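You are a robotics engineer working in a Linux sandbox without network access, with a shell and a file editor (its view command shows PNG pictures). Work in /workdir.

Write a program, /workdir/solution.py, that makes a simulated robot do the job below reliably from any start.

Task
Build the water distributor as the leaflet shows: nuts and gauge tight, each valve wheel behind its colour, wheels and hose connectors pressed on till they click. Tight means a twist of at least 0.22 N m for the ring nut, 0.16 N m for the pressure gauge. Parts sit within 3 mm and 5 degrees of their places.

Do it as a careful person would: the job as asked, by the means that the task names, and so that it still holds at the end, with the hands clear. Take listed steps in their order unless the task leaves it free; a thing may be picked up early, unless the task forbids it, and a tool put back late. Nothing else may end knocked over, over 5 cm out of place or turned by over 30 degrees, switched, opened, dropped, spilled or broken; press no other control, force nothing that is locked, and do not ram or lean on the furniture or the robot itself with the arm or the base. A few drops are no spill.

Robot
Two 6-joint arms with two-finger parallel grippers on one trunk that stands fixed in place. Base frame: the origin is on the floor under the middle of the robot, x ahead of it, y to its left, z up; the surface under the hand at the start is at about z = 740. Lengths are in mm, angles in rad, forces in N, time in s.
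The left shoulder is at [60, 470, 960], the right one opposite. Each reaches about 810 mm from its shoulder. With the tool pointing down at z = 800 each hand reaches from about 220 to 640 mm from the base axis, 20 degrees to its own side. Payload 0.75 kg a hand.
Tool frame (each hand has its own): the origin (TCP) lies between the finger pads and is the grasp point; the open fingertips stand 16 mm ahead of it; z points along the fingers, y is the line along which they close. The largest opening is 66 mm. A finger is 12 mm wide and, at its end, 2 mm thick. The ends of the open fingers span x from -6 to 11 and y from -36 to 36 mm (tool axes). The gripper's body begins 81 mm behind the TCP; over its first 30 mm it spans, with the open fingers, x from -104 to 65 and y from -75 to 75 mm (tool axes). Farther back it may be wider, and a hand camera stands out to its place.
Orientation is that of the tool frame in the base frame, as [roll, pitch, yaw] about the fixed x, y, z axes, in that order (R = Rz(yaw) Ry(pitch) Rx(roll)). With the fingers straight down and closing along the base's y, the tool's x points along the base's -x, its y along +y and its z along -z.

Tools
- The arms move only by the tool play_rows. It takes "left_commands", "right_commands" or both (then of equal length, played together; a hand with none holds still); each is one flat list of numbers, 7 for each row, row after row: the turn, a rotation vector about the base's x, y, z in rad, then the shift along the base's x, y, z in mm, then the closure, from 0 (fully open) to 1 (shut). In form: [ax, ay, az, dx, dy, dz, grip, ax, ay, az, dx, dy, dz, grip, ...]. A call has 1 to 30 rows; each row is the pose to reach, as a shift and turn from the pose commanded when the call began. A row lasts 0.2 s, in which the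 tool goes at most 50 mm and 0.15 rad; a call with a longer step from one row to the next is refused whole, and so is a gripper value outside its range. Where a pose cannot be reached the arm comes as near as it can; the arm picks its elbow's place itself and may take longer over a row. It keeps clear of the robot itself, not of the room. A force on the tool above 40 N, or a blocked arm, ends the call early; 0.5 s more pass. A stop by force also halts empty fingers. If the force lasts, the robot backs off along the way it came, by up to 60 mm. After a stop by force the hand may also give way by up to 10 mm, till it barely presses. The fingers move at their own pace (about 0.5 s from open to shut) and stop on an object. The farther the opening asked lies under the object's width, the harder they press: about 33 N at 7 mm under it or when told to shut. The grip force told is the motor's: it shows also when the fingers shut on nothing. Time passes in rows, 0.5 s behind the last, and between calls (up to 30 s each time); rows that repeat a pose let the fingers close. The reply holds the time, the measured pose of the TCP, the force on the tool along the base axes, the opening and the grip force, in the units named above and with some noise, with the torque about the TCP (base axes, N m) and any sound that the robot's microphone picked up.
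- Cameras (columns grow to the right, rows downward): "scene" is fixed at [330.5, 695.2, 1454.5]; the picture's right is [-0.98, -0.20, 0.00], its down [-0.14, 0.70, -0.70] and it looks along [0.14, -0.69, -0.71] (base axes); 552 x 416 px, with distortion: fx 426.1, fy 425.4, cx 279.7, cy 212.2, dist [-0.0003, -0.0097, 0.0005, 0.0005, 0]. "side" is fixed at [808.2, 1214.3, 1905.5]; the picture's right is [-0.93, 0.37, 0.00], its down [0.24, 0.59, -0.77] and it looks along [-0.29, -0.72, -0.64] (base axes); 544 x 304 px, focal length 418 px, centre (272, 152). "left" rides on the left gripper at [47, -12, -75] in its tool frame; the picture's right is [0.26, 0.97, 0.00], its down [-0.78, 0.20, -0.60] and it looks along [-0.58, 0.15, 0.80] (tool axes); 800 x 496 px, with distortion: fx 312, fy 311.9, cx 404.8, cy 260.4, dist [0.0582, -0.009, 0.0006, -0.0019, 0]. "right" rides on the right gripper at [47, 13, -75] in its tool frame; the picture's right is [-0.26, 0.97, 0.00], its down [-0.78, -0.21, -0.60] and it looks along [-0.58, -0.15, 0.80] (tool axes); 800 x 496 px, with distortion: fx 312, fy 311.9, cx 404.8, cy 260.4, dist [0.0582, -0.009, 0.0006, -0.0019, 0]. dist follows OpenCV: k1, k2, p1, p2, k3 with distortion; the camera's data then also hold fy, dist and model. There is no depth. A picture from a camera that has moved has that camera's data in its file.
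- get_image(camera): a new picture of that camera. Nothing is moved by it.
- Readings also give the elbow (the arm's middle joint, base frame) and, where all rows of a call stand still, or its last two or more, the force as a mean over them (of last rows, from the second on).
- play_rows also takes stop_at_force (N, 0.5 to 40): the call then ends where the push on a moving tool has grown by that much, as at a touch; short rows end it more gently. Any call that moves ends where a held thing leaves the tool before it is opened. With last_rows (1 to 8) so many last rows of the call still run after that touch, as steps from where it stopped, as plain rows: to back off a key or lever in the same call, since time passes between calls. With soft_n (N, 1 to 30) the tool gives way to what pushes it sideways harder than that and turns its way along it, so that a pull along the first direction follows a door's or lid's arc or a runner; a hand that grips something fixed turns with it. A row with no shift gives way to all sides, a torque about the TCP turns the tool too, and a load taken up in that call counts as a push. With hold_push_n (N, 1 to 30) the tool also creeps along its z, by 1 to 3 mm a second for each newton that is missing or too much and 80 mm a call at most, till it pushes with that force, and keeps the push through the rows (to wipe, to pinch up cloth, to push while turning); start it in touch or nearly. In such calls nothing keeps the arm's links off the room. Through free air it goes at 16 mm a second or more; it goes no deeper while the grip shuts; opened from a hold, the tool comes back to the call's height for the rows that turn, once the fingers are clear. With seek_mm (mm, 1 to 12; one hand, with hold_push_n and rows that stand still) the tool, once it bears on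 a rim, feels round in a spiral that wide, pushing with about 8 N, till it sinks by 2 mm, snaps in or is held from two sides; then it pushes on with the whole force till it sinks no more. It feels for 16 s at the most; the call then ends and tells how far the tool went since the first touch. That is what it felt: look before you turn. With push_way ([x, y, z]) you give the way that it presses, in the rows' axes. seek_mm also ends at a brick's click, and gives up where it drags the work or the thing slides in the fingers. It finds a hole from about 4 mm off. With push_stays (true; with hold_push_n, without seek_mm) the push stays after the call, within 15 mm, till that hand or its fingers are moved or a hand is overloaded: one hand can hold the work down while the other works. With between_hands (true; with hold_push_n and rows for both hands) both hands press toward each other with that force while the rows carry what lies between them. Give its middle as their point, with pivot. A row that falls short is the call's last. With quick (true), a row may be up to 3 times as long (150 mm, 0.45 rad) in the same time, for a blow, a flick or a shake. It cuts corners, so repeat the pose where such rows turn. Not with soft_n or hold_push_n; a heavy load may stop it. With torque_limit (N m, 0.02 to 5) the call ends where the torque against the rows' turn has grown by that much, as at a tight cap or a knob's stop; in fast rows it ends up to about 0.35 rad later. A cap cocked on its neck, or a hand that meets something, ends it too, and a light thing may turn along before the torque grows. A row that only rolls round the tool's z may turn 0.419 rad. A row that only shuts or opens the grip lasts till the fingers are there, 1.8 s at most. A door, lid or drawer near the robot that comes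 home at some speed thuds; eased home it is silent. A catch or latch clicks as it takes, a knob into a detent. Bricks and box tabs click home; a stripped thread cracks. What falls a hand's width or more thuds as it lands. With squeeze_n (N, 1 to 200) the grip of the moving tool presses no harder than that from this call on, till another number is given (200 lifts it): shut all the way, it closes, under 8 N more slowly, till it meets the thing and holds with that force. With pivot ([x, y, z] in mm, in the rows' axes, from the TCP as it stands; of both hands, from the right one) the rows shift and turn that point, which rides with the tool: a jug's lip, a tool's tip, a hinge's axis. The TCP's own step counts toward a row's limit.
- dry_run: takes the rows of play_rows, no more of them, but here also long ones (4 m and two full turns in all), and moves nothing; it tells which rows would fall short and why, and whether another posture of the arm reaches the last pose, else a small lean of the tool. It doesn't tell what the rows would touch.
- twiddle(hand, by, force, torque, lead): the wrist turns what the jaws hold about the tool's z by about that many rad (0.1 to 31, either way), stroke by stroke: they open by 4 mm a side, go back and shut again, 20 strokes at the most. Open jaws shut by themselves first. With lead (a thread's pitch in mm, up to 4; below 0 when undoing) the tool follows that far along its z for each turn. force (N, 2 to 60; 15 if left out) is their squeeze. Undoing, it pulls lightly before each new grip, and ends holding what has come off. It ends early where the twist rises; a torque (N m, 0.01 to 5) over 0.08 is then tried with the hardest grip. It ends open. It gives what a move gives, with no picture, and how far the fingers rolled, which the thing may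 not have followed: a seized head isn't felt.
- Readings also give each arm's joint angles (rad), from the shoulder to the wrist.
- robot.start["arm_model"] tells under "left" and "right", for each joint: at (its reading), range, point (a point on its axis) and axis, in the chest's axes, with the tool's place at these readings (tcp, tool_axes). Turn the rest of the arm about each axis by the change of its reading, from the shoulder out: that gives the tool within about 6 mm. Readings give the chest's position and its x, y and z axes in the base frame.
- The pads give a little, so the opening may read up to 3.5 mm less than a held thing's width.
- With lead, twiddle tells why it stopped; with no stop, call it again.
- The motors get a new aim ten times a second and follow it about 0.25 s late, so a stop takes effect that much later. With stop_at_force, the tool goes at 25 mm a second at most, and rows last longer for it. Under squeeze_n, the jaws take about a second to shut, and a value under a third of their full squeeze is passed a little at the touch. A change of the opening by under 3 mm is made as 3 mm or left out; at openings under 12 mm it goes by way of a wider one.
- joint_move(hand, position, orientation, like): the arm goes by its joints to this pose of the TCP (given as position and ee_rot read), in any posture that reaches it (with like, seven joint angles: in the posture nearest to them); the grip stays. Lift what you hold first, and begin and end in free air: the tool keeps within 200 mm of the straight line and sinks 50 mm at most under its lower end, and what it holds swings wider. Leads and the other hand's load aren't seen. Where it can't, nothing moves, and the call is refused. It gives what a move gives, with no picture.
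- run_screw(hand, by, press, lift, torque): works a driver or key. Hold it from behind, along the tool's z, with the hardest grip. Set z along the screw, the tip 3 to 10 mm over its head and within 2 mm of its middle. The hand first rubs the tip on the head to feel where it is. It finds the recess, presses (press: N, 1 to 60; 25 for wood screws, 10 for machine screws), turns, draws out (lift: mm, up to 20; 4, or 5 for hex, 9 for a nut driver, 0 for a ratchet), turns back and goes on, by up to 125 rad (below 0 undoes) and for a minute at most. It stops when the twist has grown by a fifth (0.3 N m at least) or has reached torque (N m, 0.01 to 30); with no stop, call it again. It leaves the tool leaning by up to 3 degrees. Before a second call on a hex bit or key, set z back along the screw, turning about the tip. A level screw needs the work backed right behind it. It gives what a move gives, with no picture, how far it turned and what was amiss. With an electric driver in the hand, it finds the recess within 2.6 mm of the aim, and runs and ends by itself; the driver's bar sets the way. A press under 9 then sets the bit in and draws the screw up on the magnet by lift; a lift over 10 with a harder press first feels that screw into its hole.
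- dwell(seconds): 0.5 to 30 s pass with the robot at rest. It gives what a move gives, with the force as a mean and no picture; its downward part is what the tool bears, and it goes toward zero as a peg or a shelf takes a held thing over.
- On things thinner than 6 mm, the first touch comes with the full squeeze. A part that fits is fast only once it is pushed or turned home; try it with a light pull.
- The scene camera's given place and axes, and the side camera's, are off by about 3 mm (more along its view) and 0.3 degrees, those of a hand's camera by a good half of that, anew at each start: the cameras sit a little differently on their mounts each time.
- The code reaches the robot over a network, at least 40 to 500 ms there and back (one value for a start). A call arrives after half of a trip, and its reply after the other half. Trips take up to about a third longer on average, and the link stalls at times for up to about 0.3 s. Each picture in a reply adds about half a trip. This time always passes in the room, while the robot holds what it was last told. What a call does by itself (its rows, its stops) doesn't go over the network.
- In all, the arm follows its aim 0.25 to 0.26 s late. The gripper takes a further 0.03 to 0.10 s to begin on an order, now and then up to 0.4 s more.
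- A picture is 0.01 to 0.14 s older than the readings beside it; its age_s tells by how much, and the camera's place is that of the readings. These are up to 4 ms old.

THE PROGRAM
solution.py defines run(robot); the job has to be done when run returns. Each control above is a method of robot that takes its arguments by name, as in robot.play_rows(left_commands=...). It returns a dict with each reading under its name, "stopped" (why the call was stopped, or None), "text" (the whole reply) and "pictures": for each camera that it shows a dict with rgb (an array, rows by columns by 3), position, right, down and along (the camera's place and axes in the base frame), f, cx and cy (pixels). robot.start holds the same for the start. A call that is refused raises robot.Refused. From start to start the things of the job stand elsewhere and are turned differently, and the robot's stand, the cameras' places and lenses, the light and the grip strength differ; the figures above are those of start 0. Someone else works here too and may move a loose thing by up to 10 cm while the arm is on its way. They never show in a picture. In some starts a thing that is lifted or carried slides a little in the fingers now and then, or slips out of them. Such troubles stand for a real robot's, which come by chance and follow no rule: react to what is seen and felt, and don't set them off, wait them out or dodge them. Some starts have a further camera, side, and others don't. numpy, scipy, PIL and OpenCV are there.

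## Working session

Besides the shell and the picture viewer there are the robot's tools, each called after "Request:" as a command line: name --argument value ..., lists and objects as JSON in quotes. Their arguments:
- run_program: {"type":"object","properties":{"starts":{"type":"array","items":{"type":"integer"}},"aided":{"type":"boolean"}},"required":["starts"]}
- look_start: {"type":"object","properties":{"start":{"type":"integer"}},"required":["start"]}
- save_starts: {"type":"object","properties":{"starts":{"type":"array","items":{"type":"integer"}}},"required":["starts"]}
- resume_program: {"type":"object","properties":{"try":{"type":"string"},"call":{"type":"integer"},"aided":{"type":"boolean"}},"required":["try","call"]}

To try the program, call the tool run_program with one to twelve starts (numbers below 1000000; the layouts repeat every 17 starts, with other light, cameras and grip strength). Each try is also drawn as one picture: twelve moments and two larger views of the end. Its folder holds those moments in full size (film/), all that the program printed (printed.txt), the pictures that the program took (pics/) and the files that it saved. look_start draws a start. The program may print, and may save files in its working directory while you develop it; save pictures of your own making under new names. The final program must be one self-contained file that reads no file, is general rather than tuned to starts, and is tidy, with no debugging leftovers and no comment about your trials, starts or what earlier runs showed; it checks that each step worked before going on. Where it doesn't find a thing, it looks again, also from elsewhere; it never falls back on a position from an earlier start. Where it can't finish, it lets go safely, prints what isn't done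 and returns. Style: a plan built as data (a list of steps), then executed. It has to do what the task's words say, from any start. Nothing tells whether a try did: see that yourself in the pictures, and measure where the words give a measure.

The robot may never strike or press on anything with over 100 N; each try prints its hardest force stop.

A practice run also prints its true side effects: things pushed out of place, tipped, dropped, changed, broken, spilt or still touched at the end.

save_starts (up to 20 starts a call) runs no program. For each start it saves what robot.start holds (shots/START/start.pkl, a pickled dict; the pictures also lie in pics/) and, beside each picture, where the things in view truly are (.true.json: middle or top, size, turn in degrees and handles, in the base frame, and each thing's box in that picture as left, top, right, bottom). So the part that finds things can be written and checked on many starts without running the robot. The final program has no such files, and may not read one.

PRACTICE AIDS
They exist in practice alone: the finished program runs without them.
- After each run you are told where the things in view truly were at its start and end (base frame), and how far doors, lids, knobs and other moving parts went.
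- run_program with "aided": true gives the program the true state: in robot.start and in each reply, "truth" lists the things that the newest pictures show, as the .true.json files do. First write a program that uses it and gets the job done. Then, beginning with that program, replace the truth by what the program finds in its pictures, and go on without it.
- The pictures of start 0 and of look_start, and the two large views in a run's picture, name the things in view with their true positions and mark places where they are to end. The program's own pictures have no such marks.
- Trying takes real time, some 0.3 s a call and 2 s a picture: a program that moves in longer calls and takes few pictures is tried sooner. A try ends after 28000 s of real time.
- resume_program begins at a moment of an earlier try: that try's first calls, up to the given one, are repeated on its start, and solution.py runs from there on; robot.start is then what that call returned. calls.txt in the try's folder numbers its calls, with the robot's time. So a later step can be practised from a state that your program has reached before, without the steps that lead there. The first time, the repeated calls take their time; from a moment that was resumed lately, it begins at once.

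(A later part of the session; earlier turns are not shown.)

```bash
cd /workdir && cat src/15_shapes.py src/30_fit.py
```

```text
# ---------------------------------------------------------------- shapes of things

TOP, BRASS, GREEN, BLACK, WHITE, RED, BLUE, YELLOW, STEEL, WOOD, OTHER, HIDDEN = range(12)
COLOURS = {"red": RED, "blue": BLUE, "yellow": YELLOW, "white": WHITE}


class Lathe:
    """A turned solid. Each row of the profile is a radius, a height and the stuff that leads up to it."""

    def __init__(self, profile, at=(0, 0, 0), axis=Z):
        self.profile = profile = np.array(profile, float)
        self.r, self.z, self.stuff = profile[:, 0], profile[:, 1], profile[1:, 2].astype(int)
        self.at, self.R = np.array(at, float), align(Z, axis)
        self.middle = self.at + self.R[:, 2] * (self.z.min() + self.z.max()) / 2
        self.size = np.hypot(self.r.max(), np.ptp(self.z) / 2)
        self.flat = np.abs(np.diff(self.z)) < 1e-6
        self.slope = np.diff(self.r) / np.where(self.flat, 1e9, np.diff(self.z))

    def hit(self, origin, rays):
        o, d = (origin - self.at) @ self.R, (rays @ self.R)[:, None, :]
        r0, r1, z0, z1 = self.r[:-1], self.r[1:], self.z[:-1], self.z[1:]
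        level = r0 + self.slope * (o[2] - z0)
        a = d[..., 0] ** 2 + d[..., 1] ** 2 - (self.slope * d[..., 2]) ** 2
        b = o[0] * d[..., 0] + o[1] * d[..., 1] - level * self.slope * d[..., 2]
        with np.errstate(all="ignore"):
            root = np.sqrt(b * b - a * (o[0] ** 2 + o[1] ** 2 - level ** 2))
            far = np.full(a.shape, np.inf)
            for t in ((-b + root) / a, (-b - root) / a):
                z = o[2] + t * d[..., 2]
                far = np.where(((z - z0) * (z - z1) <= 0) & (t > 0) & (t < far), t, far)
            t = (z0 - o[2]) / d[..., 2]
            r = np.hypot(o[0] + t * d[..., 0], o[1] + t * d[..., 1])
            far = np.where(self.flat, np.where(((r - r0) * (r - r1) <= 0) & (t > 0), t, np.inf), far)
        return far.min(1), self.stuff[far.argmin(1)]

    def edges(self, eye, gap):
        """Points and tangents of the rims and of the outline as seen from `eye`."""
        eye = (eye - self.at) @ self.R
        points, tangents = [], []
        for r, z in zip(self.r, self.z):
            a = np.linspace(0, 2 * np.pi, int(2 * np.pi * r / gap), endpoint=False)
            points.append(np.c_[r * np.cos(a), r * np.sin(a), np.full_like(a, z)])
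            tangents.append(np.c_[-np.sin(a), np.cos(a), 0 * a])
        for i in np.flatnonzero(~self.flat):
            share = (self.r[i] + self.slope[i] * (eye[2] - self.z[i])) / max(np.hypot(*eye[:2]), 1e-6)
            n = int(abs(self.z[i + 1] - self.z[i]) / gap)
            if abs(share) < 1 and n:
                for a in np.arctan2(eye[1], eye[0]) + np.array([1, -1]) * np.arccos(share):
                    ends = np.c_[self.r[i:i + 2] * np.cos(a), self.r[i:i + 2] * np.sin(a), self.z[i:i + 2]]
                    points.append(ends[0] + ((np.arange(n) + 0.5) / n)[:, None] * (ends[1] - ends[0]))
                    tangents.append(np.tile(unit(ends[1] - ends[0]), (n, 1)))
        return np.vstack(points) @ self.R.T + self.at, np.vstack(tangents) @ self.R.T

    def distance(self, points):
        """Roughly how far points are from the solid."""
        p = (points - self.at) @ self.R
        r, z = np.hypot(p[:, 0], p[:, 1])[:, None], p[:, 2:]
        beside = r - np.maximum(self.r[:-1], self.r[1:])
        beyond = np.abs(z - (self.z[:-1] + self.z[1:]) / 2) - np.abs(np.diff(self.z)) / 2
        return (np.hypot(np.maximum(beside, 0), np.maximum(beyond, 0)) + np.minimum(np.maximum(beside, beyond), 0)).min(1)


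class Block:
    """A box. One with rounded edges lends no edges to a fit."""

    def __init__(self, x, y, z, stuff, sharp=True):
        self.low, self.high = np.array([x, y, z], float).T
        self.stuff, self.sharp = stuff, sharp
        self.middle, self.size = (self.low + self.high) / 2, norm(self.high - self.low) / 2

    def hit(self, origin, rays):
        rays = np.where(np.abs(rays) < 1e-9, 1e-9, rays)
        a, b = (self.low - origin) / rays, (self.high - origin) / rays
        enter, leave = np.minimum(a, b).max(1), np.maximum(a, b).min(1)
        return np.where((enter <= leave) & (enter > 0), enter, np.inf), np.full(len(rays), self.stuff)

    def edges(self, eye, gap):
        points, tangents = [np.zeros((0, 3))], [np.zeros((0, 3))]
        span = self.high - self.low
        for k, corner in itertools.product(range(3), itertools.product((0, 1), repeat=3)):
            n = int(span[k] / gap / 2)
            if self.sharp and n and corner[k] == 0 and (corner[2] or span[2] > 1):
                shares = (np.arange(n) + 0.5) / n
                points.append(self.low + span * corner + shares[:, None] * span * np.eye(3)[k])
                tangents.append(np.tile(np.eye(3)[k], (n, 1)))
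        return np.vstack(points), np.vstack(tangents)

    def distance(self, points):
        out = np.abs(points - self.middle) - (self.high - self.low) / 2
        return np.linalg.norm(np.maximum(out, 0), axis=1) + np.minimum(out.max(1), 0)


def wheel_shape(stuff):
    return [Lathe([(0, 10, 0), (6.5, 10, stuff), (6.5, 0, stuff), (16, 0, stuff), (16.8, 1.2, stuff), (16.8, 13, stuff), (13.8, 17.4, stuff),
                   (0, 17.4, stuff)])]


SHAPES = {
    "insert": [Lathe([(0, 0, 0), (7, 0, WHITE), (8, 1.3, WHITE), (8, 8.4, WHITE), (8.2, 9.6, BLACK), (8, 14.9, WHITE), (11.8, 14.9, BRASS),
                      (11.8, 17.8, BRASS), (6.9, 17.8, BRASS), (6.9, 32, BRASS), (5.9, 32, BRASS), (5.9, 40.4, BRASS), (4.8, 42, BRASS),
                      (0, 42, BRASS)])],
    "nut": [Lathe([(7.8, 12, 0), (13.5, 12, BLACK), (13.5, 0, BLACK), (17.1, 0, BLACK), (17.85, 1.2, BLACK), (17.85, 13, BLACK),
                   (16.5, 15, BLACK), (7.8, 15, BLACK), (7.8, 12, BLACK)])],
    "gauge": [Lathe([(0, 8, 0), (5.5, 8, BRASS), (5.5, 0, BRASS), (12.9, 0, BRASS), (12.9, 12.2, BRASS), (20.3, 12.2, BLACK), (21.1, 13, BLACK),
                     (21.1, 28.3, BLACK), (18.7, 30.2, BLACK), (0, 30.2, WHITE)])],
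    "connector": [Lathe([(0, 20, 0), (8.5, 20, BLACK), (8.5, 0, BLACK), (11, 0, BLACK), (14.6, 0, GREEN), (15.8, 1.5, GREEN), (15.8, 24, GREEN),
                         (13.6, 26.2, GREEN), (13.9, 39.8, BLACK), (10.8, 45, BLACK), (6.5, 45, BLACK), (6.5, 30, BLACK), (0, 30, BLACK)])],
    "rack": [Block((-90, 90), (-20, 20), (0, 22), WOOD)],
    **{f"{name} wheel": wheel_shape(stuff) for name, stuff in COLOURS.items()},
}

OUTLETS = [-68.0, -2.0, 64.0, 130.0]
SOCKETS = [np.array([u, 34.2, 54.0]) for u in OUTLETS]
NIPPLES = [np.array([u, -20.7, 52.0]) for u in OUTLETS]
STUD = np.array([-134.0, 34.2, 46.0])


def distributor_shape(tags):
    solids = [Block((-172, 176.5), (-61.5, 61.5), (0, 8), STEEL), Block((-158, 160), (16.5, 52), (8, 39.5), GREEN, False),
              Block((-164.3, -97.7), (-44.7, -14.4), (8, 8.2), WHITE),
              Lathe([(11.6, 0, 0), (11.6, 5.7, BRASS), (14.1, 5.7, BRASS), (14.1, 21.2, BRASS), (0, 21.2, BRASS)], (-158, 34.2, 22.5), -X),
              Lathe([(6, -7, 0), (6, -1, BRASS), (5.2, 0, BRASS), (0, 0, BRASS)], STUD)]
    for u, socket, nipple, tag in zip(OUTLETS, SOCKETS, NIPPLES, tags):
        solids += [Lathe([(13, -14.5, 0), (13, -1, BRASS), (12, 0, BRASS), (9.2, 0, BRASS), (9.2, -16, BRASS), (0, -16, BRASS)], socket),
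                   Lathe([(13.6, -44, 0), (13.6, -23.5, GREEN), (12, -22, GREEN), (7.5, -22, GREEN), (7.5, -8, BRASS), (7.9, -6, BLACK),
                          (7.5, -2, BRASS), (6, 0, BRASS), (4.5, 0, BRASS), (0, 0, BLACK)], nipple),
                   Block((u - 9, u + 9), (-15, 18), (8, 26), GREEN, False), Block((u - 22, u + 22), (-58.6, -39.6), (8, 8.2), tag)]
    return solids


@dataclass(eq=False)
class Thing:
    """Something on the table: its solids, and the place and axes of its own frame."""
    kind: str
    p: np.ndarray
    R: np.ndarray
    solids: list = None
    seat: tuple = None
    done: bool = False
    notes: dict = field(default_factory=dict)

    def __post_init__(self):
        self.solids = self.solids or SHAPES[self.kind]

    def at(self, point):
        return self.p + self.R @ point

    @property
    def axis(self):
        return self.R[:, 2]

    @property
    def middle(self):
        return self.at(self.solids[0].middle)

    @property
    def lowest(self):
        """Height of a turned part's lowest point."""
        return self.p[2] + (self.solids[0].z * self.axis[2] - self.solids[0].r * np.hypot(*self.axis[:2])).min()

    def distance(self, points):
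        local = (points - self.p) @ self.R
        return np.min([solid.distance(local) for solid in self.solids], 0)


def cast(things, origin, rays):
    """For each ray: how far it goes, the stuff that it meets, and the index of that thing (-1: the table)."""
    far = np.where(rays[:, 2] < -0.02, (TABLE - origin[2]) / np.minimum(rays[:, 2], -0.02), 1e4)
    stuff, index = np.where(far < 1e4, TOP, OTHER), np.full(len(rays), -1)
    for i, thing in enumerate(things):
        o, d = (origin - thing.p) @ thing.R, rays @ thing.R
        for solid in thing.solids:
            to = solid.middle - o
            near = np.flatnonzero(to @ to - np.maximum(d @ to, 0) ** 2 < solid.size ** 2)
            if len(near):
                t, s = solid.hit(o, d[near])
                nearer = t < far[near]
                near = near[nearer]
                far[near], stuff[near], index[near] = t[nearer], s[nearer], i
    return far, stuff, index


BLADE = np.array([[8, 0, 16], [-3, 0, 16], [8, 1.5, 16], [-3, 1.5, 16], [19, 4, -32], [19, 21, -32],
                  [-30, 8, -68], [-30, 27, -68], [33, 8, -68]], float)
KNUCKLE = np.array([[16.3 + 13 * np.cos(a), y, -53 + 13 * np.sin(a)] for a in rad([-90, -30, 0, 30, 60, 90, 150]) for y in (10, 24)])


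def finger_hulls(width):
    """Corners of the convex pieces of both fingers, in the tool's frame."""
    return [(hull + [0, width / 2, 0]) * [1, side, 1] for hull in (BLADE, KNUCKLE) for side in (1, -1)]


def with_edges(corners, n):
    """The corners of a convex piece and points on all lines between them."""
    i, j = np.triu_indices(len(corners), 1)
    shares = np.linspace(0, 1, n)[:, None, None]
    return (corners[i] * shares + corners[j] * (1 - shares)).reshape(-1, 3)


# ---------------------------------------------------------------- fitting shapes to pictures


def sample(picture, pixels):
    """Smoothed colours of a picture at fractional pixels of shape (n, m, 2)."""
    pixels = np.clip(pixels, 0, np.array(picture.shape[1::-1]) - 1)
    low, high = np.maximum(pixels.min((0, 1)).astype(int) - 3, 0), pixels.max((0, 1)).astype(int) + 5
    patch = cv2.GaussianBlur(picture[low[1]:high[1], low[0]:high[0]].astype(np.float32), (0, 0), 0.7)
    return cv2.remap(patch, (pixels - low).astype(np.float32), None, cv2.INTER_LINEAR, borderMode=cv2.BORDER_REPLICATE)


def visible_edges(view, thing, others, creases=False):
    """Points on a thing's outline (or on its creases too) that a view shows, the directions across them, and the size of a pixel there."""
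    eye = (view.C - thing.p) @ thing.R
    gap = max(1.2, norm(thing.middle - view.C) / 90)
    points, tangents = (np.vstack(part) @ thing.R.T for part in zip(*(solid.edges(eye, gap) for solid in thing.solids)))
    points += thing.p
    keep = view.shows(points)
    points, across = points[keep], unit(np.cross(tangents[keep], points[keep] - view.C))
    depth = np.linalg.norm(points - view.C, axis=1)
    far, stuff, _ = cast([thing] + others, view.C, unit(np.r_[points - 0.12 * across, points + 0.12 * across] - view.C))
    far, stuff = far.reshape(2, -1), stuff.reshape(2, -1)
    keep = far.min(0) > depth - 1.5 if creases else (far.min(0) > depth - 3.5) & (stuff[0] != stuff[1])
    return points[keep], across[keep], depth[keep] / view.K[0, 0]


def edge_profiles(view, thing, others, steps):
    """The visible edges of a thing, and how strong an edge the picture shows at these steps across them."""
    points, across, pixel = visible_edges(view, thing, others)
    if len(points) < 5:
        return None
    colours = sample(view.rgb, view.project(points[:, None] + across[:, None] * steps[:, None]))
    strength = np.linalg.norm(np.gradient(colours, steps, axis=1), axis=2) * pixel[:, None]
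    strength = np.minimum(strength, 60) ** 3
    return points, across, pixel, strength / (strength.max(1, keepdims=True) + 8 ** 3)


def fit(thing, views, others, spread, frame=np.eye(3), reaches=(6, 2.5)):
    """Move a thing till its edges lie on those in the pictures. `spread`: how far it may shift and turn along the frame's axes."""
    stiffness = np.diag(np.r_[spread[:3], rad(spread[3:])] ** -2.0)
    moved = np.zeros(6)
    for reach in reaches:
        steps = np.linspace(-reach, reach, 41)
        found = [f for f in (edge_profiles(view, thing, others, steps) for view in views) if f]
        if not found:
            return 0.0
        points, across, pixel, strength = (np.concatenate(part) for part in zip(*found))
        middle = thing.middle
        J, x = np.c_[across @ frame, np.cross(points - middle, across) @ frame], np.zeros(6)
        for width in np.geomspace(reach / 2, 0.5, 14):
            near = strength * np.exp(-0.5 * ((steps - (J @ x)[:, None]) / np.maximum(width, pixel)[:, None]) ** 2)
            weight = near.max(1) / np.maximum(pixel, 0.4) ** 2 / 4
            x = np.linalg.solve(J.T * weight @ J + stiffness, J.T * weight @ (near @ steps / (near.sum(1) + 1e-9)) - stiffness @ moved)
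        moved += x
        spin = turn(frame @ x[3:])
        thing.p, thing.R = middle + spin @ (thing.p - middle) + frame @ x[:3], spin @ thing.R
    return float(np.mean(near.max(1) > 0.3))


def some_edges(view, thing, others, count=350):
    """At most that many points on the edges of a thing that a view shows, and the edges' directions there."""
    points, across, _ = visible_edges(view, thing, others, creases=True)
    chosen = np.linspace(0, len(points) - 1, min(count, len(points))).astype(int)
    return points[chosen], np.cross(across[chosen], unit(points[chosen] - view.C))


def edge_match(view, points, tangents, shifts):
    """For each of these shifts of some edges: how well the picture shows edges that run like them."""
    if len(points) < 25:
        return np.zeros(shifts.shape[:-1])
    lens = view.R @ view.K.T
    places, runs = (points - view.C) @ lens, tangents @ lens
    run = runs[:, :2] - places[:, :2] * runs[:, 2:] / places[:, 2:]
    twice = np.float32(2 * np.arctan2(run[:, 1], run[:, 0]))
    u, v, depth = np.float32(places.T)[:, None] + np.float32(shifts.reshape(-1, 3) @ lens).T[..., None]
    grain = cv2.remap(view.grain, u / depth, v / depth, cv2.INTER_LINEAR)
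    along = grain[..., 1] * np.cos(twice) + grain[..., 2] * np.sin(twice)
    sharp = np.maximum(np.sqrt(np.abs(grain[..., 0] - along)) - np.sqrt(np.abs(grain[..., 0] + along)), 0)
    return (sharp / (sharp + 1.5)).mean(1).reshape(shifts.shape[:-1])


def summit(match, axes, spreads):
    """The middle and the height of the best peak in a table of matches; those far out, by these spreads, count a little less."""
    grids = np.meshgrid(*axes, indexing="ij")
    rated = match * (1 - 0.03 * sum(np.log1p((grid / spread) ** 2) for grid, spread in zip(grids, spreads))) + 1e-9
    peaks = ndimage.label(rated >= 0.95 * rated.max(), np.ones((3,) * len(axes)))[0]
    weights = (rated - 0.94 * rated.max()) * (peaks == peaks.flat[rated.argmax()])
    return [np.average(grid, weights=weights) for grid in grids], float(match.flat[rated.argmax()])


def locate(thing, view, others, reach, yaws):
    """The level shift and turn of a thing that a view bears out best: its place and axes, and the match (None if it is not in view)."""
    points, tangents = some_edges(view, thing, others)
    if len(points) < 40:
        return thing.p, thing.R, None
    middle, steps = np.average(points, 0, dot(points - view.C, points - view.C) ** -1), np.arange(-reach, reach + 0.1, 0.5)
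    shifts = steps[:, None, None] * X + steps[:, None] * Y
    match = np.array([edge_match(view, middle + (points - middle) @ spin.T, tangents @ spin.T, shifts) for spin in map(turn, rad(yaws)[:, None] * Z)])
    (yaw, x, y), best = summit(match, (yaws, steps, steps), (max(max(yaws), 1) / 6, 1.5, 1.5))
    spin = turn(rad(yaw) * Z)
    return middle + [x, y, 0] + spin @ (thing.p - middle), spin @ thing.R, best
```

```bash
cd /workdir && cat src/50_bench.py src/35_find.py
```

```text
# ---------------------------------------------------------------- looking and travelling

PARK = (270, 420, 960, 0, 0)
SURVEY = [(240, 260, 930, -10, 15), (490, 200, 950, -30, 35), (470, 160, 960, -50, 35), (480, 410, 910, -100, -20),
          (460, 430, 950, -110, -10), (480, 330, 960, -60, -10), (490, 20, 940, -90, 30), (390, 60, 980, -140, -25),
          (360, 220, 960, -80, -35), (340, 210, 960, -120, -40), (290, 290, 1000, -100, -35), (440, -20, 980, -10, 30),
          (430, 60, 920, 40, -15), (440, 260, 960, 10, -25), (490, 380, 890, 90, -40)]
STOCK = {"insert": 4, "nut": 4, "gauge": 1, "connector": 4, **{f"{name} wheel": 1 for name in COLOURS}}


def station(arm, x, y, z, heading, lean):
    """A pose that is given for the left arm, mirrored for the right one."""
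    side = np.sign(arm.shoulder[1])
    return np.array([x, side * y, z]), tool(side * heading, lean)


class Bench:
    """The two arms and what is known of the table."""

    def __init__(self, robot):
        state = dict(robot.start)
        self.arms = [Arm(robot, side, state) for side in ("left", "right")]
        self.base, self.leaflet, self.rack = None, None, None
        self.loose, self.seated = [], {}
        self.top = np.zeros(GRID.shape[:2], np.uint8)
        self.free = self.top > 0
        self.surveys = 0

    def things(self, *without):
        everything = [self.base, self.leaflet, self.rack, *self.seated.values(), *self.loose]
        return [thing for thing in everything if thing and thing not in without]

    def look(self, arm):
        return View(arm, arm.call("get_image", camera=arm.side)["pictures"][arm.side])

    def travel(self, arm, p, R, alone=True):
        """Go through free air by the joints, no higher than the things on the way call for."""
        for other in self.arms:
            if alone and other is not arm:
                self.park(other)
        arm.parked, arm.trim = False, np.zeros(6)
        relief = Relief(self.things(arm.hold and arm.hold.part))
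        points = np.vstack([hand_points(round(arm.width))] + ([arm.hold.points()] if arm.hold else []))
        start, goal, here = arm.motors(), arm.angles(p, R), arm.pose()[0]
        ways = []
        for lift in np.arange(0, 0.5, 0.04)[:, None] * [0, -1, 0, 0, 0, 0]:
            way = arm.arc(start + lift, goal + lift, goal) if lift.any() else arm.arc(goal)
            places, axes = (np.array(part) for part in zip(arm.pose(), *way))
            aside = np.minimum(*(np.linalg.norm((places - end)[:, :2], axis=1) for end in (here, p)))
            room = relief.clearance(places - np.minimum(aside / 3, 12)[:, None] * Z, axes, points)
            ways.append(((room - np.minimum(min(room[0], room[-1]) - 3 + aside / 3, 12)).min(), way))
            if ways[-1][0] >= 0:
                break
        lack, way = max(ways, key=lambda w: w[0])
        if lack < -7:
            raise Trouble("there is no free way for the hand")
        reply = arm.play(way, rest=2)
        if norm(arm.pose()[0] - p) > 20:
            raise Trouble(f"the hand did not arrive ({reply['stopped']})")

    def park(self, arm):
        if not arm.parked:
            self.travel(arm, *station(arm, *PARK), alone=False)
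            arm.parked = True

    def survey(self):
        """Pictures of the whole table with both hands, from other places each time."""
        shift = self.surveys and np.r_[20 * np.cos(2.4 * self.surveys) - 10, 45 * np.sin(2.4 * self.surveys), 0, 0, 0]
        self.surveys += 1
        views = []
        for arm, order in zip(self.arms, (1, -1)):
            arm.fingers(OPENING)
            for place in SURVEY[::order]:
                pose = station(arm, *np.add(place, shift))
                if arm.strain(*pose) < 1:
                    self.travel(arm, *pose)
                    views.append(self.look(arm))
        return views

    def set_up(self):
        """Calibrate the arms on the scene, find the things, and take the table as the level."""
        views = []
        for _ in range(3):
            views = views[-15:] + self.survey()
            points = calibrate(self.arms, views)
            if points is None:
                continue
            for arm in self.arms:
                arm.tint = table_tint([view for view in views if view.arm is arm])
            self.leaflet = find_leaflet(points, views)
            self.base = self.leaflet and find_distributor(views, [self.leaflet])
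            if self.base:
                break
        else:
            raise Trouble("the distributor and the leaflet were not found")
        parts = find_parts(views, self.things(), rise=3)[0]
        self.level(np.array([self.base.p] + [part.p for part in parts if part.axis[2] > 0.99 and part.notes["edges"] > 0.8]), views)
        self.look_round(views)

    def level(self, feet, views):
        """Tilt and shift the frame so that these points, and the things that stand there, are level at the table's height."""
        middle, weight = feet.mean(0), np.ones(len(feet))
        A = np.c_[feet[:, :2] - middle[:2], weight]
        for _ in range(5):
            slope = np.linalg.solve(A.T * weight @ A + np.diag([2e3, 2e3, 0]), A.T * weight @ feet[:, 2])
            weight = 1 / (1 + ((A @ slope - feet[:, 2]) / 0.7) ** 2)
        tilt = align([-slope[0], -slope[1], 1], Z)
        shift = np.r_[middle[:2], TABLE] - tilt @ np.r_[middle[:2], slope[2]]
        for arm in self.arms:
            arm.stand = shift, tilt
        for view in views:
            view.locate()
        for thing in self.things():
            thing.p, thing.R = tilt @ thing.p + shift, tilt @ thing.R

    def move_base(self, p, R):
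        """Note a new pose of the distributor, with all that sits on it."""
        spin, origin = turn(turn_of(R @ self.base.R.T)), self.base.p
        for thing in [self.base, *self.seated.values()]:
            thing.p, thing.R = p + spin @ (thing.p - origin), spin @ thing.R

    def whole(self):
        """The distributor as one thing with the parts that are done, and the things besides."""
        done = {step: part for step, part in self.seated.items() if part.done}
        solids = self.base.solids + [Lathe(part.solids[0].profile, step.seat) for step, part in done.items()]
        whole = Thing("distributor", np.r_[self.base.p[:2], TABLE], align(self.base.axis, Z) @ self.base.R, solids)
        return whole, self.things(self.base, *done.values())

    def follow_base(self, view):
        """Follow small shifts of the distributor, as far as a view from nearby shows it."""
        whole, others = self.whole()
        p, R, match = locate(whole, view, others, 8, np.arange(-3, 3.1, 0.3))
        if match is not None and match < 0.27:
            raise Trouble("the distributor is not where it was")
        self.move_base(p, R)

    def take_stock(self, views):
        """Find all things anew in the views of a survey."""
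        whole = self.whole()[0]
        if find_by_section(whole, views, [self.leaflet], 33, [GREEN, BRASS]) < 0.6:
            raise Trouble("the distributor is not seen")
        self.loose = []
        self.move_base(whole.p, whole.R)
        for step, part in list(self.seated.items()):
            others = self.things(part)
            if not part.done and Patch(best_views(views, part.middle, others, 4), part.middle, 30, others).weigh(part)[0] < 0:
                del self.seated[step]
        self.rack = find_rack(views, self.things(self.rack)) or self.rack
        found, self.free = find_parts(views, self.things())
        for part in sorted(found, key=lambda part: -part.notes["edges"]):
            known = sum(thing.kind == part.kind for thing in self.things())
            if part.notes["edges"] > (0.8 if known >= STOCK[part.kind] else 0.6):
                self.loose.append(part)
        sure = [thing.p for thing in self.loose if thing.notes["edges"] > 0.8] + [self.base.at(x * X) for x in (-170, 170)]
        cells = np.round((np.array(sure) - GRID[0, 0])[:, 1::-1] / STEP).astype(np.int32)
        cv2.fillConvexPoly(self.top, cv2.convexHull(np.vstack([cells, np.argwhere(self.top)[:, ::-1].astype(np.int32)])), 1)

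    def look_round(self, views):
        """Take stock from a survey; if something is missing, look again from elsewhere."""
        self.take_stock(views)
        if not self.rack or any(sum(thing.kind == kind for thing in self.things()) < count for kind, count in STOCK.items()):
            self.take_stock(views + self.survey())

    def spots(self, relief, count=12):
        """Free places on the table that the arms reach well; first those that both reach."""
        points = GRID[self.free & (self.top > 0)]
        reach = np.sort([np.linalg.norm((points - arm.shoulder)[:, :2], axis=1) for arm in self.arms], 0)
        room = relief.open_at(points)
        rating = np.minimum(room, 60) - np.maximum(reach[1] - 560, 0) / 5
        rating[(room < 30) | (reach[0] > 630)] = -np.inf
        chosen = []
        while len(chosen) < count and np.isfinite(rating.max(initial=-np.inf)):
            chosen.append(points[rating.argmax()])
            rating[np.linalg.norm(points - chosen[-1], axis=1) < 45 + 6 * len(chosen)] = -np.inf
        return chosen
# ---------------------------------------------------------------- finding things

MISTAKEN = {TOP: [OTHER], BRASS: [WOOD, OTHER, YELLOW], GREEN: [BLACK], BLACK: [STEEL], WHITE: [TOP, STEEL], RED: [OTHER],
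            YELLOW: [BRASS, WOOD], STEEL: [BLACK, WHITE], WOOD: [BRASS, TOP, OTHER, BLACK]}
ODDS = np.log([[0.8 if seen == real else 0.12 if seen in MISTAKEN.get(real, []) else 0.015 for seen in range(12)] for real in range(12)])
ODDS[WHITE, TOP] = ODDS[BRASS, WOOD] = ODDS[BLACK, STEEL] = np.log(0.4)
PLAUSIBLE = ODDS > -3
TILTS = {"insert": (0, 104), "nut": (0, 90, 180), "gauge": (0, 90, 180, 50), "connector": (0, 94, 180),
         **{f"{name} wheel": (0, 90, 180) for name in COLOURS}}
STEP = 4.0
GRID = np.stack(np.broadcast_arrays(*np.mgrid[190:880:STEP, -660:660:STEP], TABLE), -1)


def best_views(views, point, others, count):
    """The views that show a place best: near, unhidden and from different sides."""
    around = point + 12 * np.array([[0, 0, 0], X, -X, Y, -Y])
    rated = []
    for view in views:
        clear, far = view.shows(around), np.linalg.norm(around - view.C, axis=1)
        if clear.sum() >= 3 and far[0] < 620:
            clear &= cast(others, view.C, unit(around - view.C))[0] > far - 20
            rated += [[clear.mean() ** 2 / far[0], view, unit(point - view.C)]] * int(clear.sum() >= 3)
    chosen = []
    while rated and len(chosen) < count:
        _, view, sight = rated.pop(int(np.argmax([r[0] for r in rated])))
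        chosen.append(view)
        for r in rated:
            r[0] *= min(1.0, 0.3 + angle(sight, r[2]) / 50)
    return chosen


class Patch:
    """What some views show around a place, and what they would show with only the other things there."""

    def __init__(self, views, point, radius, others):
        disc = np.mgrid[-1:1:27j, -1:1:27j].reshape(2, -1).T
        disc = radius * disc[np.hypot(*disc.T) <= 1]
        self.sights = []
        for view in views:
            points = point + disc @ align(Z, view.C - point)[:, :2].T
            seen = view.stuff_at(points)
            rays, seen = unit(points - view.C)[seen != HIDDEN], seen[seen != HIDDEN]
            far, stuff, _ = cast(others, view.C, rays)
            self.sights.append((view.C, rays, seen, far, np.where(stuff == HIDDEN, ODDS[WHITE, seen], ODDS[stuff, seen])))

    def weigh(self, thing):
        """How much better the views are explained with the thing, and on what share of it they agree with it."""
        gain, agree = 0.0, [np.zeros(1)]
        for origin, rays, seen, behind, odds in self.sights:
            far, stuff, index = cast([thing], origin, rays)
            met = (index == 0) & (far < behind)
            gain += (ODDS[stuff, seen] - odds)[met].sum()
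            agree.append(PLAUSIBLE[stuff, seen][met])
        return gain / max(len(self.sights), 1), float(np.concatenate(agree).mean())

    def centre(self, thing):
        """Slide a thing to where it explains the views best."""
        for shift in (4 * X, 4 * Y, 3 * X, 3 * Y, 1.5 * X, 1.5 * Y):
            thing.p = max((thing.p + k * shift for k in (0, 1, -1)), key=lambda p: self.weigh(Thing(thing.kind, p, thing.R))[0])


def share_maps(views, height, judge):
    """For each place at a height over the table and each question: the share of the views that say yes, and how many can tell."""
    points = (GRID + height * Z).reshape(-1, 3)
    votes = np.zeros((2, 2, len(points)))
    for view in views:
        near = np.flatnonzero(np.linalg.norm(points - view.C, axis=1) < 600)
        seen = view.stuff_at(points[near])
        near, seen = near[seen != HIDDEN], seen[seen != HIDDEN]
        for k, (says, can) in enumerate(judge(view, points[near], seen)):
            votes[k, 0, near] += says & can
            votes[k, 1, near] += can
    return [(yes / np.maximum(count, 1.5), count) for yes, count in votes.reshape(2, 2, *GRID.shape[:2])]


def odd_maps(views, known):
    """Where the views show something that is neither the table nor a known thing: with and without white, which may be glare."""
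    def judge(view, points, seen):
        far, stuff, _ = cast(known, view.C, unit(points - view.C))
        odd, can = ~PLAUSIBLE[stuff, seen], (stuff != HIDDEN) & (far > np.linalg.norm(points - view.C, axis=1))
        return (odd, can), (odd & (seen != WHITE), can)
    return share_maps(views, 12, judge)


def find_by_section(thing, views, known, height, stuffs, unlevel=0.02):
    """Place a big thing where its cross-section at a height matches the views best. Returns the share of its edges seen."""
    share = share_maps(views, height, lambda view, points, seen: [(np.isin(seen, stuffs), True)])[0][0].astype(np.float32)
    points = np.stack(np.broadcast_arrays(*np.mgrid[-52:53, -52:53] * STEP, height), -1)
    section = np.float32(thing.distance(thing.p + points.reshape(-1, 3) @ thing.R.T) < 0).reshape(points.shape[:2])
    section -= ndimage.gaussian_filter(section, 4)
    matches = []
    for yaw in range(0, 360, 2):
        kernel = cv2.warpAffine(section, cv2.getRotationMatrix2D((52, 52), yaw, 1), section.shape)
        _, score, _, (column, row) = cv2.minMaxLoc(cv2.filter2D(share, -1, kernel, borderType=cv2.BORDER_CONSTANT))
        matches.append((score, yaw, row, column))
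    _, yaw, row, column = max(matches)
    thing.p, thing.R = GRID[row, column].copy(), turn(rad(yaw) * Z)
    near = {view: 0 for along in (-0.7, 0, 0.7) for view in best_views(views, thing.at([along * thing.solids[0].size, 0, height]), known, 3)}
    return fit(thing, list(near), known, [8, 8, 3 * unlevel, 0.4 * unlevel, 0.4 * unlevel, 2], thing.R, (8, 4, 2.5))


def find_distributor(views, known):
    """The distributor, with the colours of its tags; None if it is not seen."""
    thing = Thing("distributor", np.zeros(3), np.eye(3), distributor_shape([WHITE] * 4))
    if find_by_section(thing, views, known, 33, [GREEN, BRASS], unlevel=1) < 0.6:
        return None
    tags = np.array([[thing.at([u + du, -49 + dv, 8]) for du in (-14, 0, 14) for dv in (-4, 4)] for u in OUTLETS])
    seen = np.concatenate([view.stuff_at(tags) for view in views], 1)
    order = max(itertools.permutations(COLOURS), key=lambda names: sum((row == COLOURS[n]).sum() for row, n in zip(seen, names)))
    thing.solids, thing.notes["tags"] = distributor_shape([COLOURS[name] for name in order]), order
    return thing


def find_rack(views, known):
    thing = Thing("rack", np.zeros(3), np.eye(3))
    return thing if find_by_section(thing, views, known, 14, [WOOD]) > 0.5 else None


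def find_leaflet(points, views):
    """The leaning white board that carries most of the points seen; None if there is none."""
    points = points[(points[:, 2] > TABLE + 25) & (points[:, 0] > 450)]
    if len(points) < 30:
        return None
    a, b, c = points[np.random.default_rng(0).integers(len(points), size=(3, 300))]
    normals = unit(np.cross(b - a, c - a))
    on = (np.abs(dot(points - a[:, None], normals[:, None])) < 4) & (np.abs(np.abs(normals[:, 2:]) - 0.5) < 0.3)
    points = points[on[on.sum(1).argmax()]]
    if len(points) < 30:
        return None
    middle = points.mean(0)
    normal = np.linalg.svd(points - middle, full_matrices=False)[2][2]
    normal = normal * np.sign(normal[2])
    across = unit(np.cross(Z, normal))
    R = np.stack([across, np.cross(normal, across), normal], 1)
    foot = middle + (TABLE - middle[2]) / R[2, 1] * R[:, 1]
    sheet = np.stack(np.broadcast_arrays(*np.mgrid[-360:360:4, 10:300:6], 0), -1) @ R.T + foot
    seen = np.array([view.stuff_at(sheet) for view in views])
    white = (seen == WHITE).sum((0, 2)) / np.maximum((seen != HIDDEN).sum((0, 2)), 1)
    centre = 4 * np.convolve(white, np.ones(106), "same").argmax() - 362
    return Thing("leaflet", foot + centre * across, R, [Block((-219, 219), (-4, 315), (-10, 2), HIDDEN, False)])


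def resting(kind, point, tilt=0, heading=0):
    """A part that rests with its middle over a point, its top tilted toward a heading."""
    part = Thing(kind, np.zeros(3), turn(rad(heading) * Z) @ turn(rad(tilt) * Y))
    part.p = point - np.r_[part.middle[:2], part.lowest]
    return part


def refit(part, views, others, shift=5.0, rise=0.4):
    """Fit a part that rests on something. Returns the share of its edges that the views show."""
    lying = abs(part.axis[2]) < 0.9
    frame = turn(np.arctan2(part.axis[1], part.axis[0]) * Z)
    return fit(part, views, others, [shift, shift, rise + 0.6 * lying, 0.01, 0.01 + 2.5 * lying, 0.01 + 14 * lying], frame, (8, 4, 2.5))


def identify(views, point, others, rise):
    """The part that best explains what the views show over a point; None if none does."""
    views = best_views(views, point + 14 * Z, others, 4)
    patch = Patch(views, point + 18 * Z, 42, others)
    kinds = sorted(TILTS, key=lambda kind: -max(patch.weigh(resting(kind, point, tilt, heading))[0]
                                                for tilt, heading in ((0, 0), (180, 0), (90, 0), (90, 90), (90, 180), (90, 270))))[:3]
    guesses = [max(((patch.weigh(part)[0], part) for part in
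                    (resting(kind, point, tilt, heading) for heading in range(0, 360, 30 if tilt % 180 else 360))), key=lambda g: g[0])
               for kind in kinds for tilt in TILTS[kind]]
    guesses.sort(key=lambda g: -g[0])
    found = []
    for gain, part in guesses[:4]:
        if gain > 0.65 * guesses[0][0] - 25 and len(views) >= 2:
            patch.centre(part)
            edges = refit(part, views, others, rise=rise)
            gain, agree = patch.weigh(part)
            part.notes.update(edges=edges, agree=agree)
            if edges > 0.5 and agree > min(0.7, 1.45 - edges) and gain > 15 and abs(part.lowest - point[2]) < 2.5 + rise:
                found.append((gain * edges * (1 + 0.1 * part.axis[2]), part))
    return max(found, key=lambda f: f[0], default=(0, None))[1]


def blobs(odd, count):
    """The middles of the spots that stand out of a map, the clearest first."""
    sharp = ndimage.gaussian_filter(odd, 1.6)
    peak = sharp - ndimage.gaussian_filter(odd, 9)
    seeds = np.argwhere((peak == ndimage.maximum_filter(peak, 7)) & (peak > 0.2) & (sharp > 0.3) & (count >= 2))
    for seed in sorted(map(tuple, seeds), key=lambda seed: -peak[seed])[:35]:
        point = GRID[seed]
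        for _ in range(3):
            weight = np.maximum(odd - 0.6 * sharp[seed], 0) * (np.linalg.norm(GRID - point, axis=2) < 24)
            point = np.average(GRID.reshape(-1, 3), 0, weight.ravel() + 1e-12)
        yield point


def find_parts(views, known, rise=0.4):
    """All parts that the views show besides the known things, and the map of places seen to be free."""
    maps, parts, tried = odd_maps(views, known), [], [np.zeros(3)]
    for point in itertools.chain(*(blobs(*layer) for layer in maps)):
        if np.linalg.norm(tried - point, axis=1).min() > 3 and all(thing.distance(point[None] + 12 * Z)[0] > 6 for thing in known + parts):
            tried.append(point)
            floor = point + 99 * Z - cast(known[:1], point + 99 * Z, -Z[None])[0] * Z
            parts += filter(None, [identify(views, floor if floor[2] < TABLE + 9 else point, known + parts, rise)])
    return parts, (ndimage.gaussian_filter(maps[1][0], 1.6) < 0.4) & (maps[1][1] >= 2)
```

```bash
cd /workdir && cat dev/tracing.py dev/o.sh dev/land3.py dev/land2.py dev/show.py dev/build.sh
```

```text
"""Logging, snapshots and resume for development runs."""
import sys; sys.path.insert(0,'/workdir/dev')
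import lib
from lib import *
import traceback,zlib
OUT=None; CUR={}
def log(*a): print(*a,file=OUT)
def short(x):
    if isinstance(x,Arm): return x.side[0].upper()
    if isinstance(x,Step): return x.name
    if isinstance(x,Thing): return '%s%s t%.0f'%(x.kind,np.round(x.p,1),angle(x.axis,Z))
    if isinstance(x,np.void): return '<%s %s h%.0f l%.0f s%.0f sw%.0f r%d c%.1f/%.1f>'%('LR'[x['arm']],np.round(x['point']),x['heading'],x['lean'],x['slant'],x['sweep'],x['rest'],x['cost'],x['total'])
    if isinstance(x,np.ndarray): return str(np.round(x,1)) if x.shape==(3,) and x.dtype==float else '[%d]'%len(x)
    if isinstance(x,(tuple,list)): return '('+' '.join(short(y) for y in x[:4])+')'
    if isinstance(x,(float,np.floating)): return '%.2f'%x
    if isinstance(x,(int,str,bool,np.bool_,type(None))): return str(x)
    return type(x).__name__
def truth_near(part):
    T=CUR.get('truth') or []; key=part.kind.split()[0]
    c=sorted((norm(np.array(t['centre'])-part.middle),t['centre'],t['tilt']) for t in T if key in t['name'])
    return 'TRUE %s tilt %s (off %s)'%(c[0][1],c[0][2],np.round(np.array(c[0][1])-part.middle,1)) if c and c[0][0]<40 else ''
def wrap(cls,name):
    old=getattr(cls,name)
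    def f(s,*a,**k):
        d=CUR.get('d',0); log(' '*d+'> '+name,*[short(x) for x in a]); CUR['d']=d+1
        if name=='put_on': CUR['step']=a[0]; snap(s,a[0].name)
        try: r=old(s,*a,**k)
        except Trouble as e: log(' '*d+'! '+name,e); raise
        finally: CUR['d']=d
        if r is not None and not isinstance(r,(View,Arm)): log(' '*d+'< '+name,short(r))
        if name=='measure' and r: h=a[0].hold; log(' '*d+'  pinch',h.pinch,'slant %.1f'%h.slant,'tilt %.1f'%angle(h.part.axis,Z),truth_near(h.part))
        if name=='inspect': log(' '*d+'  seated',truth_near(a[2]))
        if name=='take_stock': log('  stock',len(s.loose),' '.join(short(t) for t in s.things()))
        return r
    setattr(cls,name,f)
def frozen(B):
    rb=[a.robot for a in B.arms]; st=B.arms[0].state; st.pop('pictures',None)
    for a in B.arms: a.robot=None
    fp=[(t,t.notes.pop('footprint')) for t in B.things() if 'footprint' in t.notes]
    out=zlib.compress(pickle.dumps(B),1)
    for t,f in fp: t.notes['footprint']=f
    for a,r in zip(B.arms,rb): a.robot=r
    return out
def thaw(b): return pickle.loads(zlib.decompress(b))
def snap(B,tag):
    st=B.arms[0].state
    with open('snaps.pkl','ab') as f: pickle.dump((st['clock'],tag,frozen(B)),f)
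    log('SNAP',tag,st['clock'],'cpu %.0f'%time.process_time())
def stream(path):
    with open(path,'rb') as f:
        while True:
            try: yield pickle.load(f)
            except EOFError: return
def restore(robot,run,clock=None):
    t=robot.start['clock'] if clock is None else clock
    S=min(stream('/workdir/runs/%s/snaps.pkl'%run),key=lambda s:abs(s[0]-t)); B=thaw(S[2]); log('resume',run,S[1],S[0],t)
    for a in B.arms: a.robot=robot; a.trim=getattr(a,'trim',np.zeros(6)); a.clicked=False; a.mishaps=getattr(a,'mishaps',[])
    for t in B.loose+list(B.seated.values()): t.solids=SHAPES[t.kind]
    if robot: B.arms[0].state.update(robot.start)
    return B
def install(robot):
    global OUT
    OUT=open('out.txt','w',buffering=1)
    if 'arm_model' in robot.start: pickle.dump(robot.start,open('start.pkl','wb'))
    for cls,names in ((Bench,'survey take_stock level'),(Hands,'pick measure carry set_down fetch'),(Builder,'engage push press_top inspect stroke tighten put_on recover')):
        for n in names.split(): wrap(cls,n)
    for n in 'drag'.split(): wrap(Mover,n)
    oldcall=Arm.call
    def call(a,name,**k):
        r=oldcall(a,name,**k); B=CUR.get('B'); st=CUR.get('step'); d=' '*CUR.get('d',0)
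        if name=='get_image':
            CUR['truth']=r.get('truth'); pic={x:y for x,y in r['pictures'][a.side].items() if x!='rgb'}
            with open('views.pkl','ab') as f: pickle.dump(dict(cam=a.side,pic=pic,truth=r.get('truth'),read={x:y for x,y in a.state.items() if x not in('pictures','text','truth','arm_model')},
                cal=(a.offsets,a.mount,a.stand,a.tint),things=[(t.kind,t.p,t.R) for t in B.things()] if B else None,hold=a.hold and (a.hold.part.kind,a.hold.p,a.hold.R),why=[sys._getframe(i).f_code.co_name for i in(2,3)],step=st and st.name,B=B and B.base and sys._getframe(2).f_code.co_name!='survey' and frozen(B)),f)
            os.makedirs('keep',exist_ok=True); cv2.imwrite('keep/%03d.png'%CUR.get('n',0),r['pictures'][a.side]['rgb'][...,::-1])
            CUR['n']=CUR.get('n',0)+1; log(d+'. pic',CUR['n']-1,a.side,extra(r) if 'heard' in r['text'] else '')
        else:
            p,R=a.pose(); w=p+R@(a.hold.p if a.hold else PAD)
            if st and B.base and norm((w-B.base.at(st.seat))[:2])<15: w='seat'+str(np.round(w-B.base.at(st.seat),1))
            else: w=np.round(w,1)
            n=len(k.get(a.side+'_commands',[]))//7
            log(d+'. %.0f %s%d'%(a.state['clock'],a.side[0].upper(),n),w,'h%.1f l%.1f'%(np.degrees(np.arctan2(-R[0,1],R[1,1])),np.degrees(np.arcsin(R[2,0]))*-1),'F',np.round(a.read('ft_force')),'T',a.read('ft_torque'),'w%.1f'%a.width,extra(r)[:160])
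        return r
    Arm.call=call
    oldsum=lib.summit
    def summit_(m,*a):
        r=oldsum(m,*a); log(' '*CUR.get('d',0)+'  summit',sys._getframe(2).f_code.co_name,np.round(r[0],1),'m%.2f bg%.2f'%(r[1],np.median(m))); return r
    lib.summit=summit_
    oldinit=Bench.__init__
    def init(s,robot): oldinit(s,robot); CUR['B']=s
    Bench.__init__=init

def finish(B,first=None,last=None,tries=2):
    """Run the plan on from a set-up or restored builder."""
    CUR['B']=B; steps=plan(B.base.notes['tags']); names={s.name:s for s in steps}
    B.seated={names[s.name]:p for s,p in B.seated.items()}
    try:
        for st in steps:
            if first and st.name!=first: continue
            first=None
            if not (st in B.seated and B.seated[st].done): B.achieve(st,B.arms[0].robot.Refused,tries)
            if st.name==last: break
    except Trouble as e: print('STOP',e)
    except Exception: log(traceback.format_exc()); print('CRASH',traceback.format_exc()[-300:])
    snap(B,'end')
    try:
        B.clear_hands()
        for a in B.arms: B.park(a)
    except Trouble as e: print('clear',e)
    print('done',sum(p.done for p in B.seated.values()),'cpu %.0f'%time.process_time())
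#!/bin/bash
# o.sh RUN FROM-REGEX [N] : compact log
awk -v p="$2" '$0~p{f=1} f' /workdir/runs/$1*/out.txt | grep -v -e '> refit_base' -e '< refit_base True' -e '> measure' -e '< fetch' -e '^SNAP' | sed -E 's/ +/ /g; s/\[ /[/g; s/ \]/]/g; s/\. / /g; s/\.\]/]/g; s/-0 /0 /g; s/ T \[[^ ]+ [^ ]+ ([^ ]+)\]/ T\1/' | head -${3:-80} | cut -c1-170
import sys; sys.path.insert(0,'/workdir/dev')
from lib import *
ax=np.arange(-24, 25, 1.5), np.arange(-10, 7.1, 0.5), np.arange(-6, 6.1, 0.5), np.arange(-1.5,1.6,.5)
for sp in ((3,1.5,1,1),(1.5,1,1,1)):
  A=[]; bad=[]
  for f in sorted(glob.glob('/workdir/tmp/land_*.pkl')):
    R=[]
    for e in pickle.load(open(f,'rb')):
        (s,*sh),m=summit(np.float32(e['M']),ax,sp); Rr=turn(rad(s)*e['ways'][2])@e['R']; t=Thing(e['kind'],e['p']+e['H']*(e['R'][:,2]-Rr[:,2])+sh@e['ways'],Rr)
        if e['truth']: R.append((e,np.r_[s,sh,m],np.array(e['truth'][0])-t.middle,angle(t.axis,Z)-e['truth'][1]))
    med=np.median([r[2] for r in R],0)
    if sp[0]==3: print(f[-14:],[(c,np.round([r[1][3] for r in R if r[0]['cam']==c],1)) for c in('left','right')])
    for e,x,off,dt in R:
        A.append(np.r_[off-med,dt,x[4]])
        if abs(off[2]-med[2])>1.4 or abs(dt)>2.2: bad.append('%s#%d %s s%.0f dz%.1f dt%.1f %s'%(e['run'][-3:],e['n'],e['kind'],e['slant'],off[2]-med[2],dt,x.round(2)))
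  A=np.array(A); print(sp,len(A),'sd',A.std(0),'min m',np.sort(A[:,4])[:4],*bad,sep='\n  ')
import sys; sys.path.insert(0,'/workdir/dev')
import lib
from tracing import *
from fake import run_views
swings, slides, sides, ys = np.arange(-24, 25, 1.5), np.arange(-10, 7.1, 0.5), np.arange(-6, 6.1, 0.5), np.arange(-1.5,1.6,.5)
for run in sys.argv[1:]:
    E=[e['why'] for e in stream(f'/workdir/runs/{run}/views.pkl')]; out=[]
    arms,V=run_views(run,{i for i,w in enumerate(E) if w[0]=='measure'})
    for v in V:
        B=thaw(v.e['B']); arm=B.arms[v.e['cam']=='right']; h=arm.hold; h.where(); part=h.part; H=getattr(h,'height',GRIPS[part.kind][0])
        if h.lost: continue
        across=v.tool[:,1]; ways=np.array([part.axis,np.cross(across,part.axis),across])
        shifts=np.stack(np.meshgrid(slides,sides,ys,indexing='ij'),-1)@ways; M=[]
        for s in swings:
            R=turn(rad(s)*across)@part.R; M.append(edge_match(v,*some_edges(v,Thing(part.kind,part.p+H*(part.axis-R[:,2]),R),B.things(part),250),shifts))
        key=part.kind.split()[0]; c=sorted((norm(np.array(t['centre'])-part.middle),t['centre'],t['tilt']) for t in v.e['truth'] if key in t['name'])
        out.append(dict(run=run,n=v.n,cam=v.e['cam'],kind=part.kind,M=np.float16(M),p=part.p,R=part.R,H=H,ways=ways,slant=h.slant,truth=c[0][1:] if c and c[0][0]<20 else None))
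    pickle.dump(out,open(f'/workdir/tmp/land_{run}.pkl','wb'))
"""show.py RUN pic[:radius] ... : crops of traced pictures around the held part or TCP, with the models drawn in."""
import sys; sys.path.insert(0,'/workdir/dev')
from dims import *
run=sys.argv[1]; args=[a for a in sys.argv[2:] if a[0]!='-']; ims=[]
nums=[int(a.split(':')[0]) for a in args]; arms,V=run_views(run,set(nums)); V={v.n:v for v in V}
for a in args:
    v=V[int(a.split(':')[0])]; T=[Thing(k,p,R,distributor_shape([RED,BLUE,YELLOW,WHITE]) if k=='distributor' else None) for k,p,R in v.e['things'] or [] if k!='leaflet']
    if v.e['hold']:
        k,p,R=v.e['hold']; h=Thing(k,v.p+v.tool@p,v.tool@R); old=min((t for t in T if t.kind==k),key=lambda t:norm(t.p-h.p)) if '-k' in sys.argv else None; T=[t for t in T if t is not old]+[h]
    if '-n' in sys.argv: T=[]
    if ':' in a:
        x=a.split(':'); im=crop(v,T,v.p+(float(x[2]) if x[2:] else 25)*v.tool[:,2],float(x[1]),520,False).copy()
    else: im=draw(v,T,(255*(v.rgb[...,::-1]/255.)**.7).astype(np.uint8).copy(),1,False)[::-1,::-1].copy()
    cv2.putText(im,str(v.n),(5,22),0,.8,(0,255,255),2); ims.append(im)
montage(ims,'/workdir/tmp/a.png',3 if ':' in args[0] else 2)
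#!/bin/bash
# concatenates src into a standalone file (default solution.py)
cd /workdir
python3 - "$@" <<'PY'
import glob,sys
out=sys.argv[1] if len(sys.argv)>1 else 'solution.py'
open(out,'w').write('\n\n\n'.join(open(f).read().strip('\n') for f in sorted(glob.glob('src/*.py')))+'\n')
PY
```

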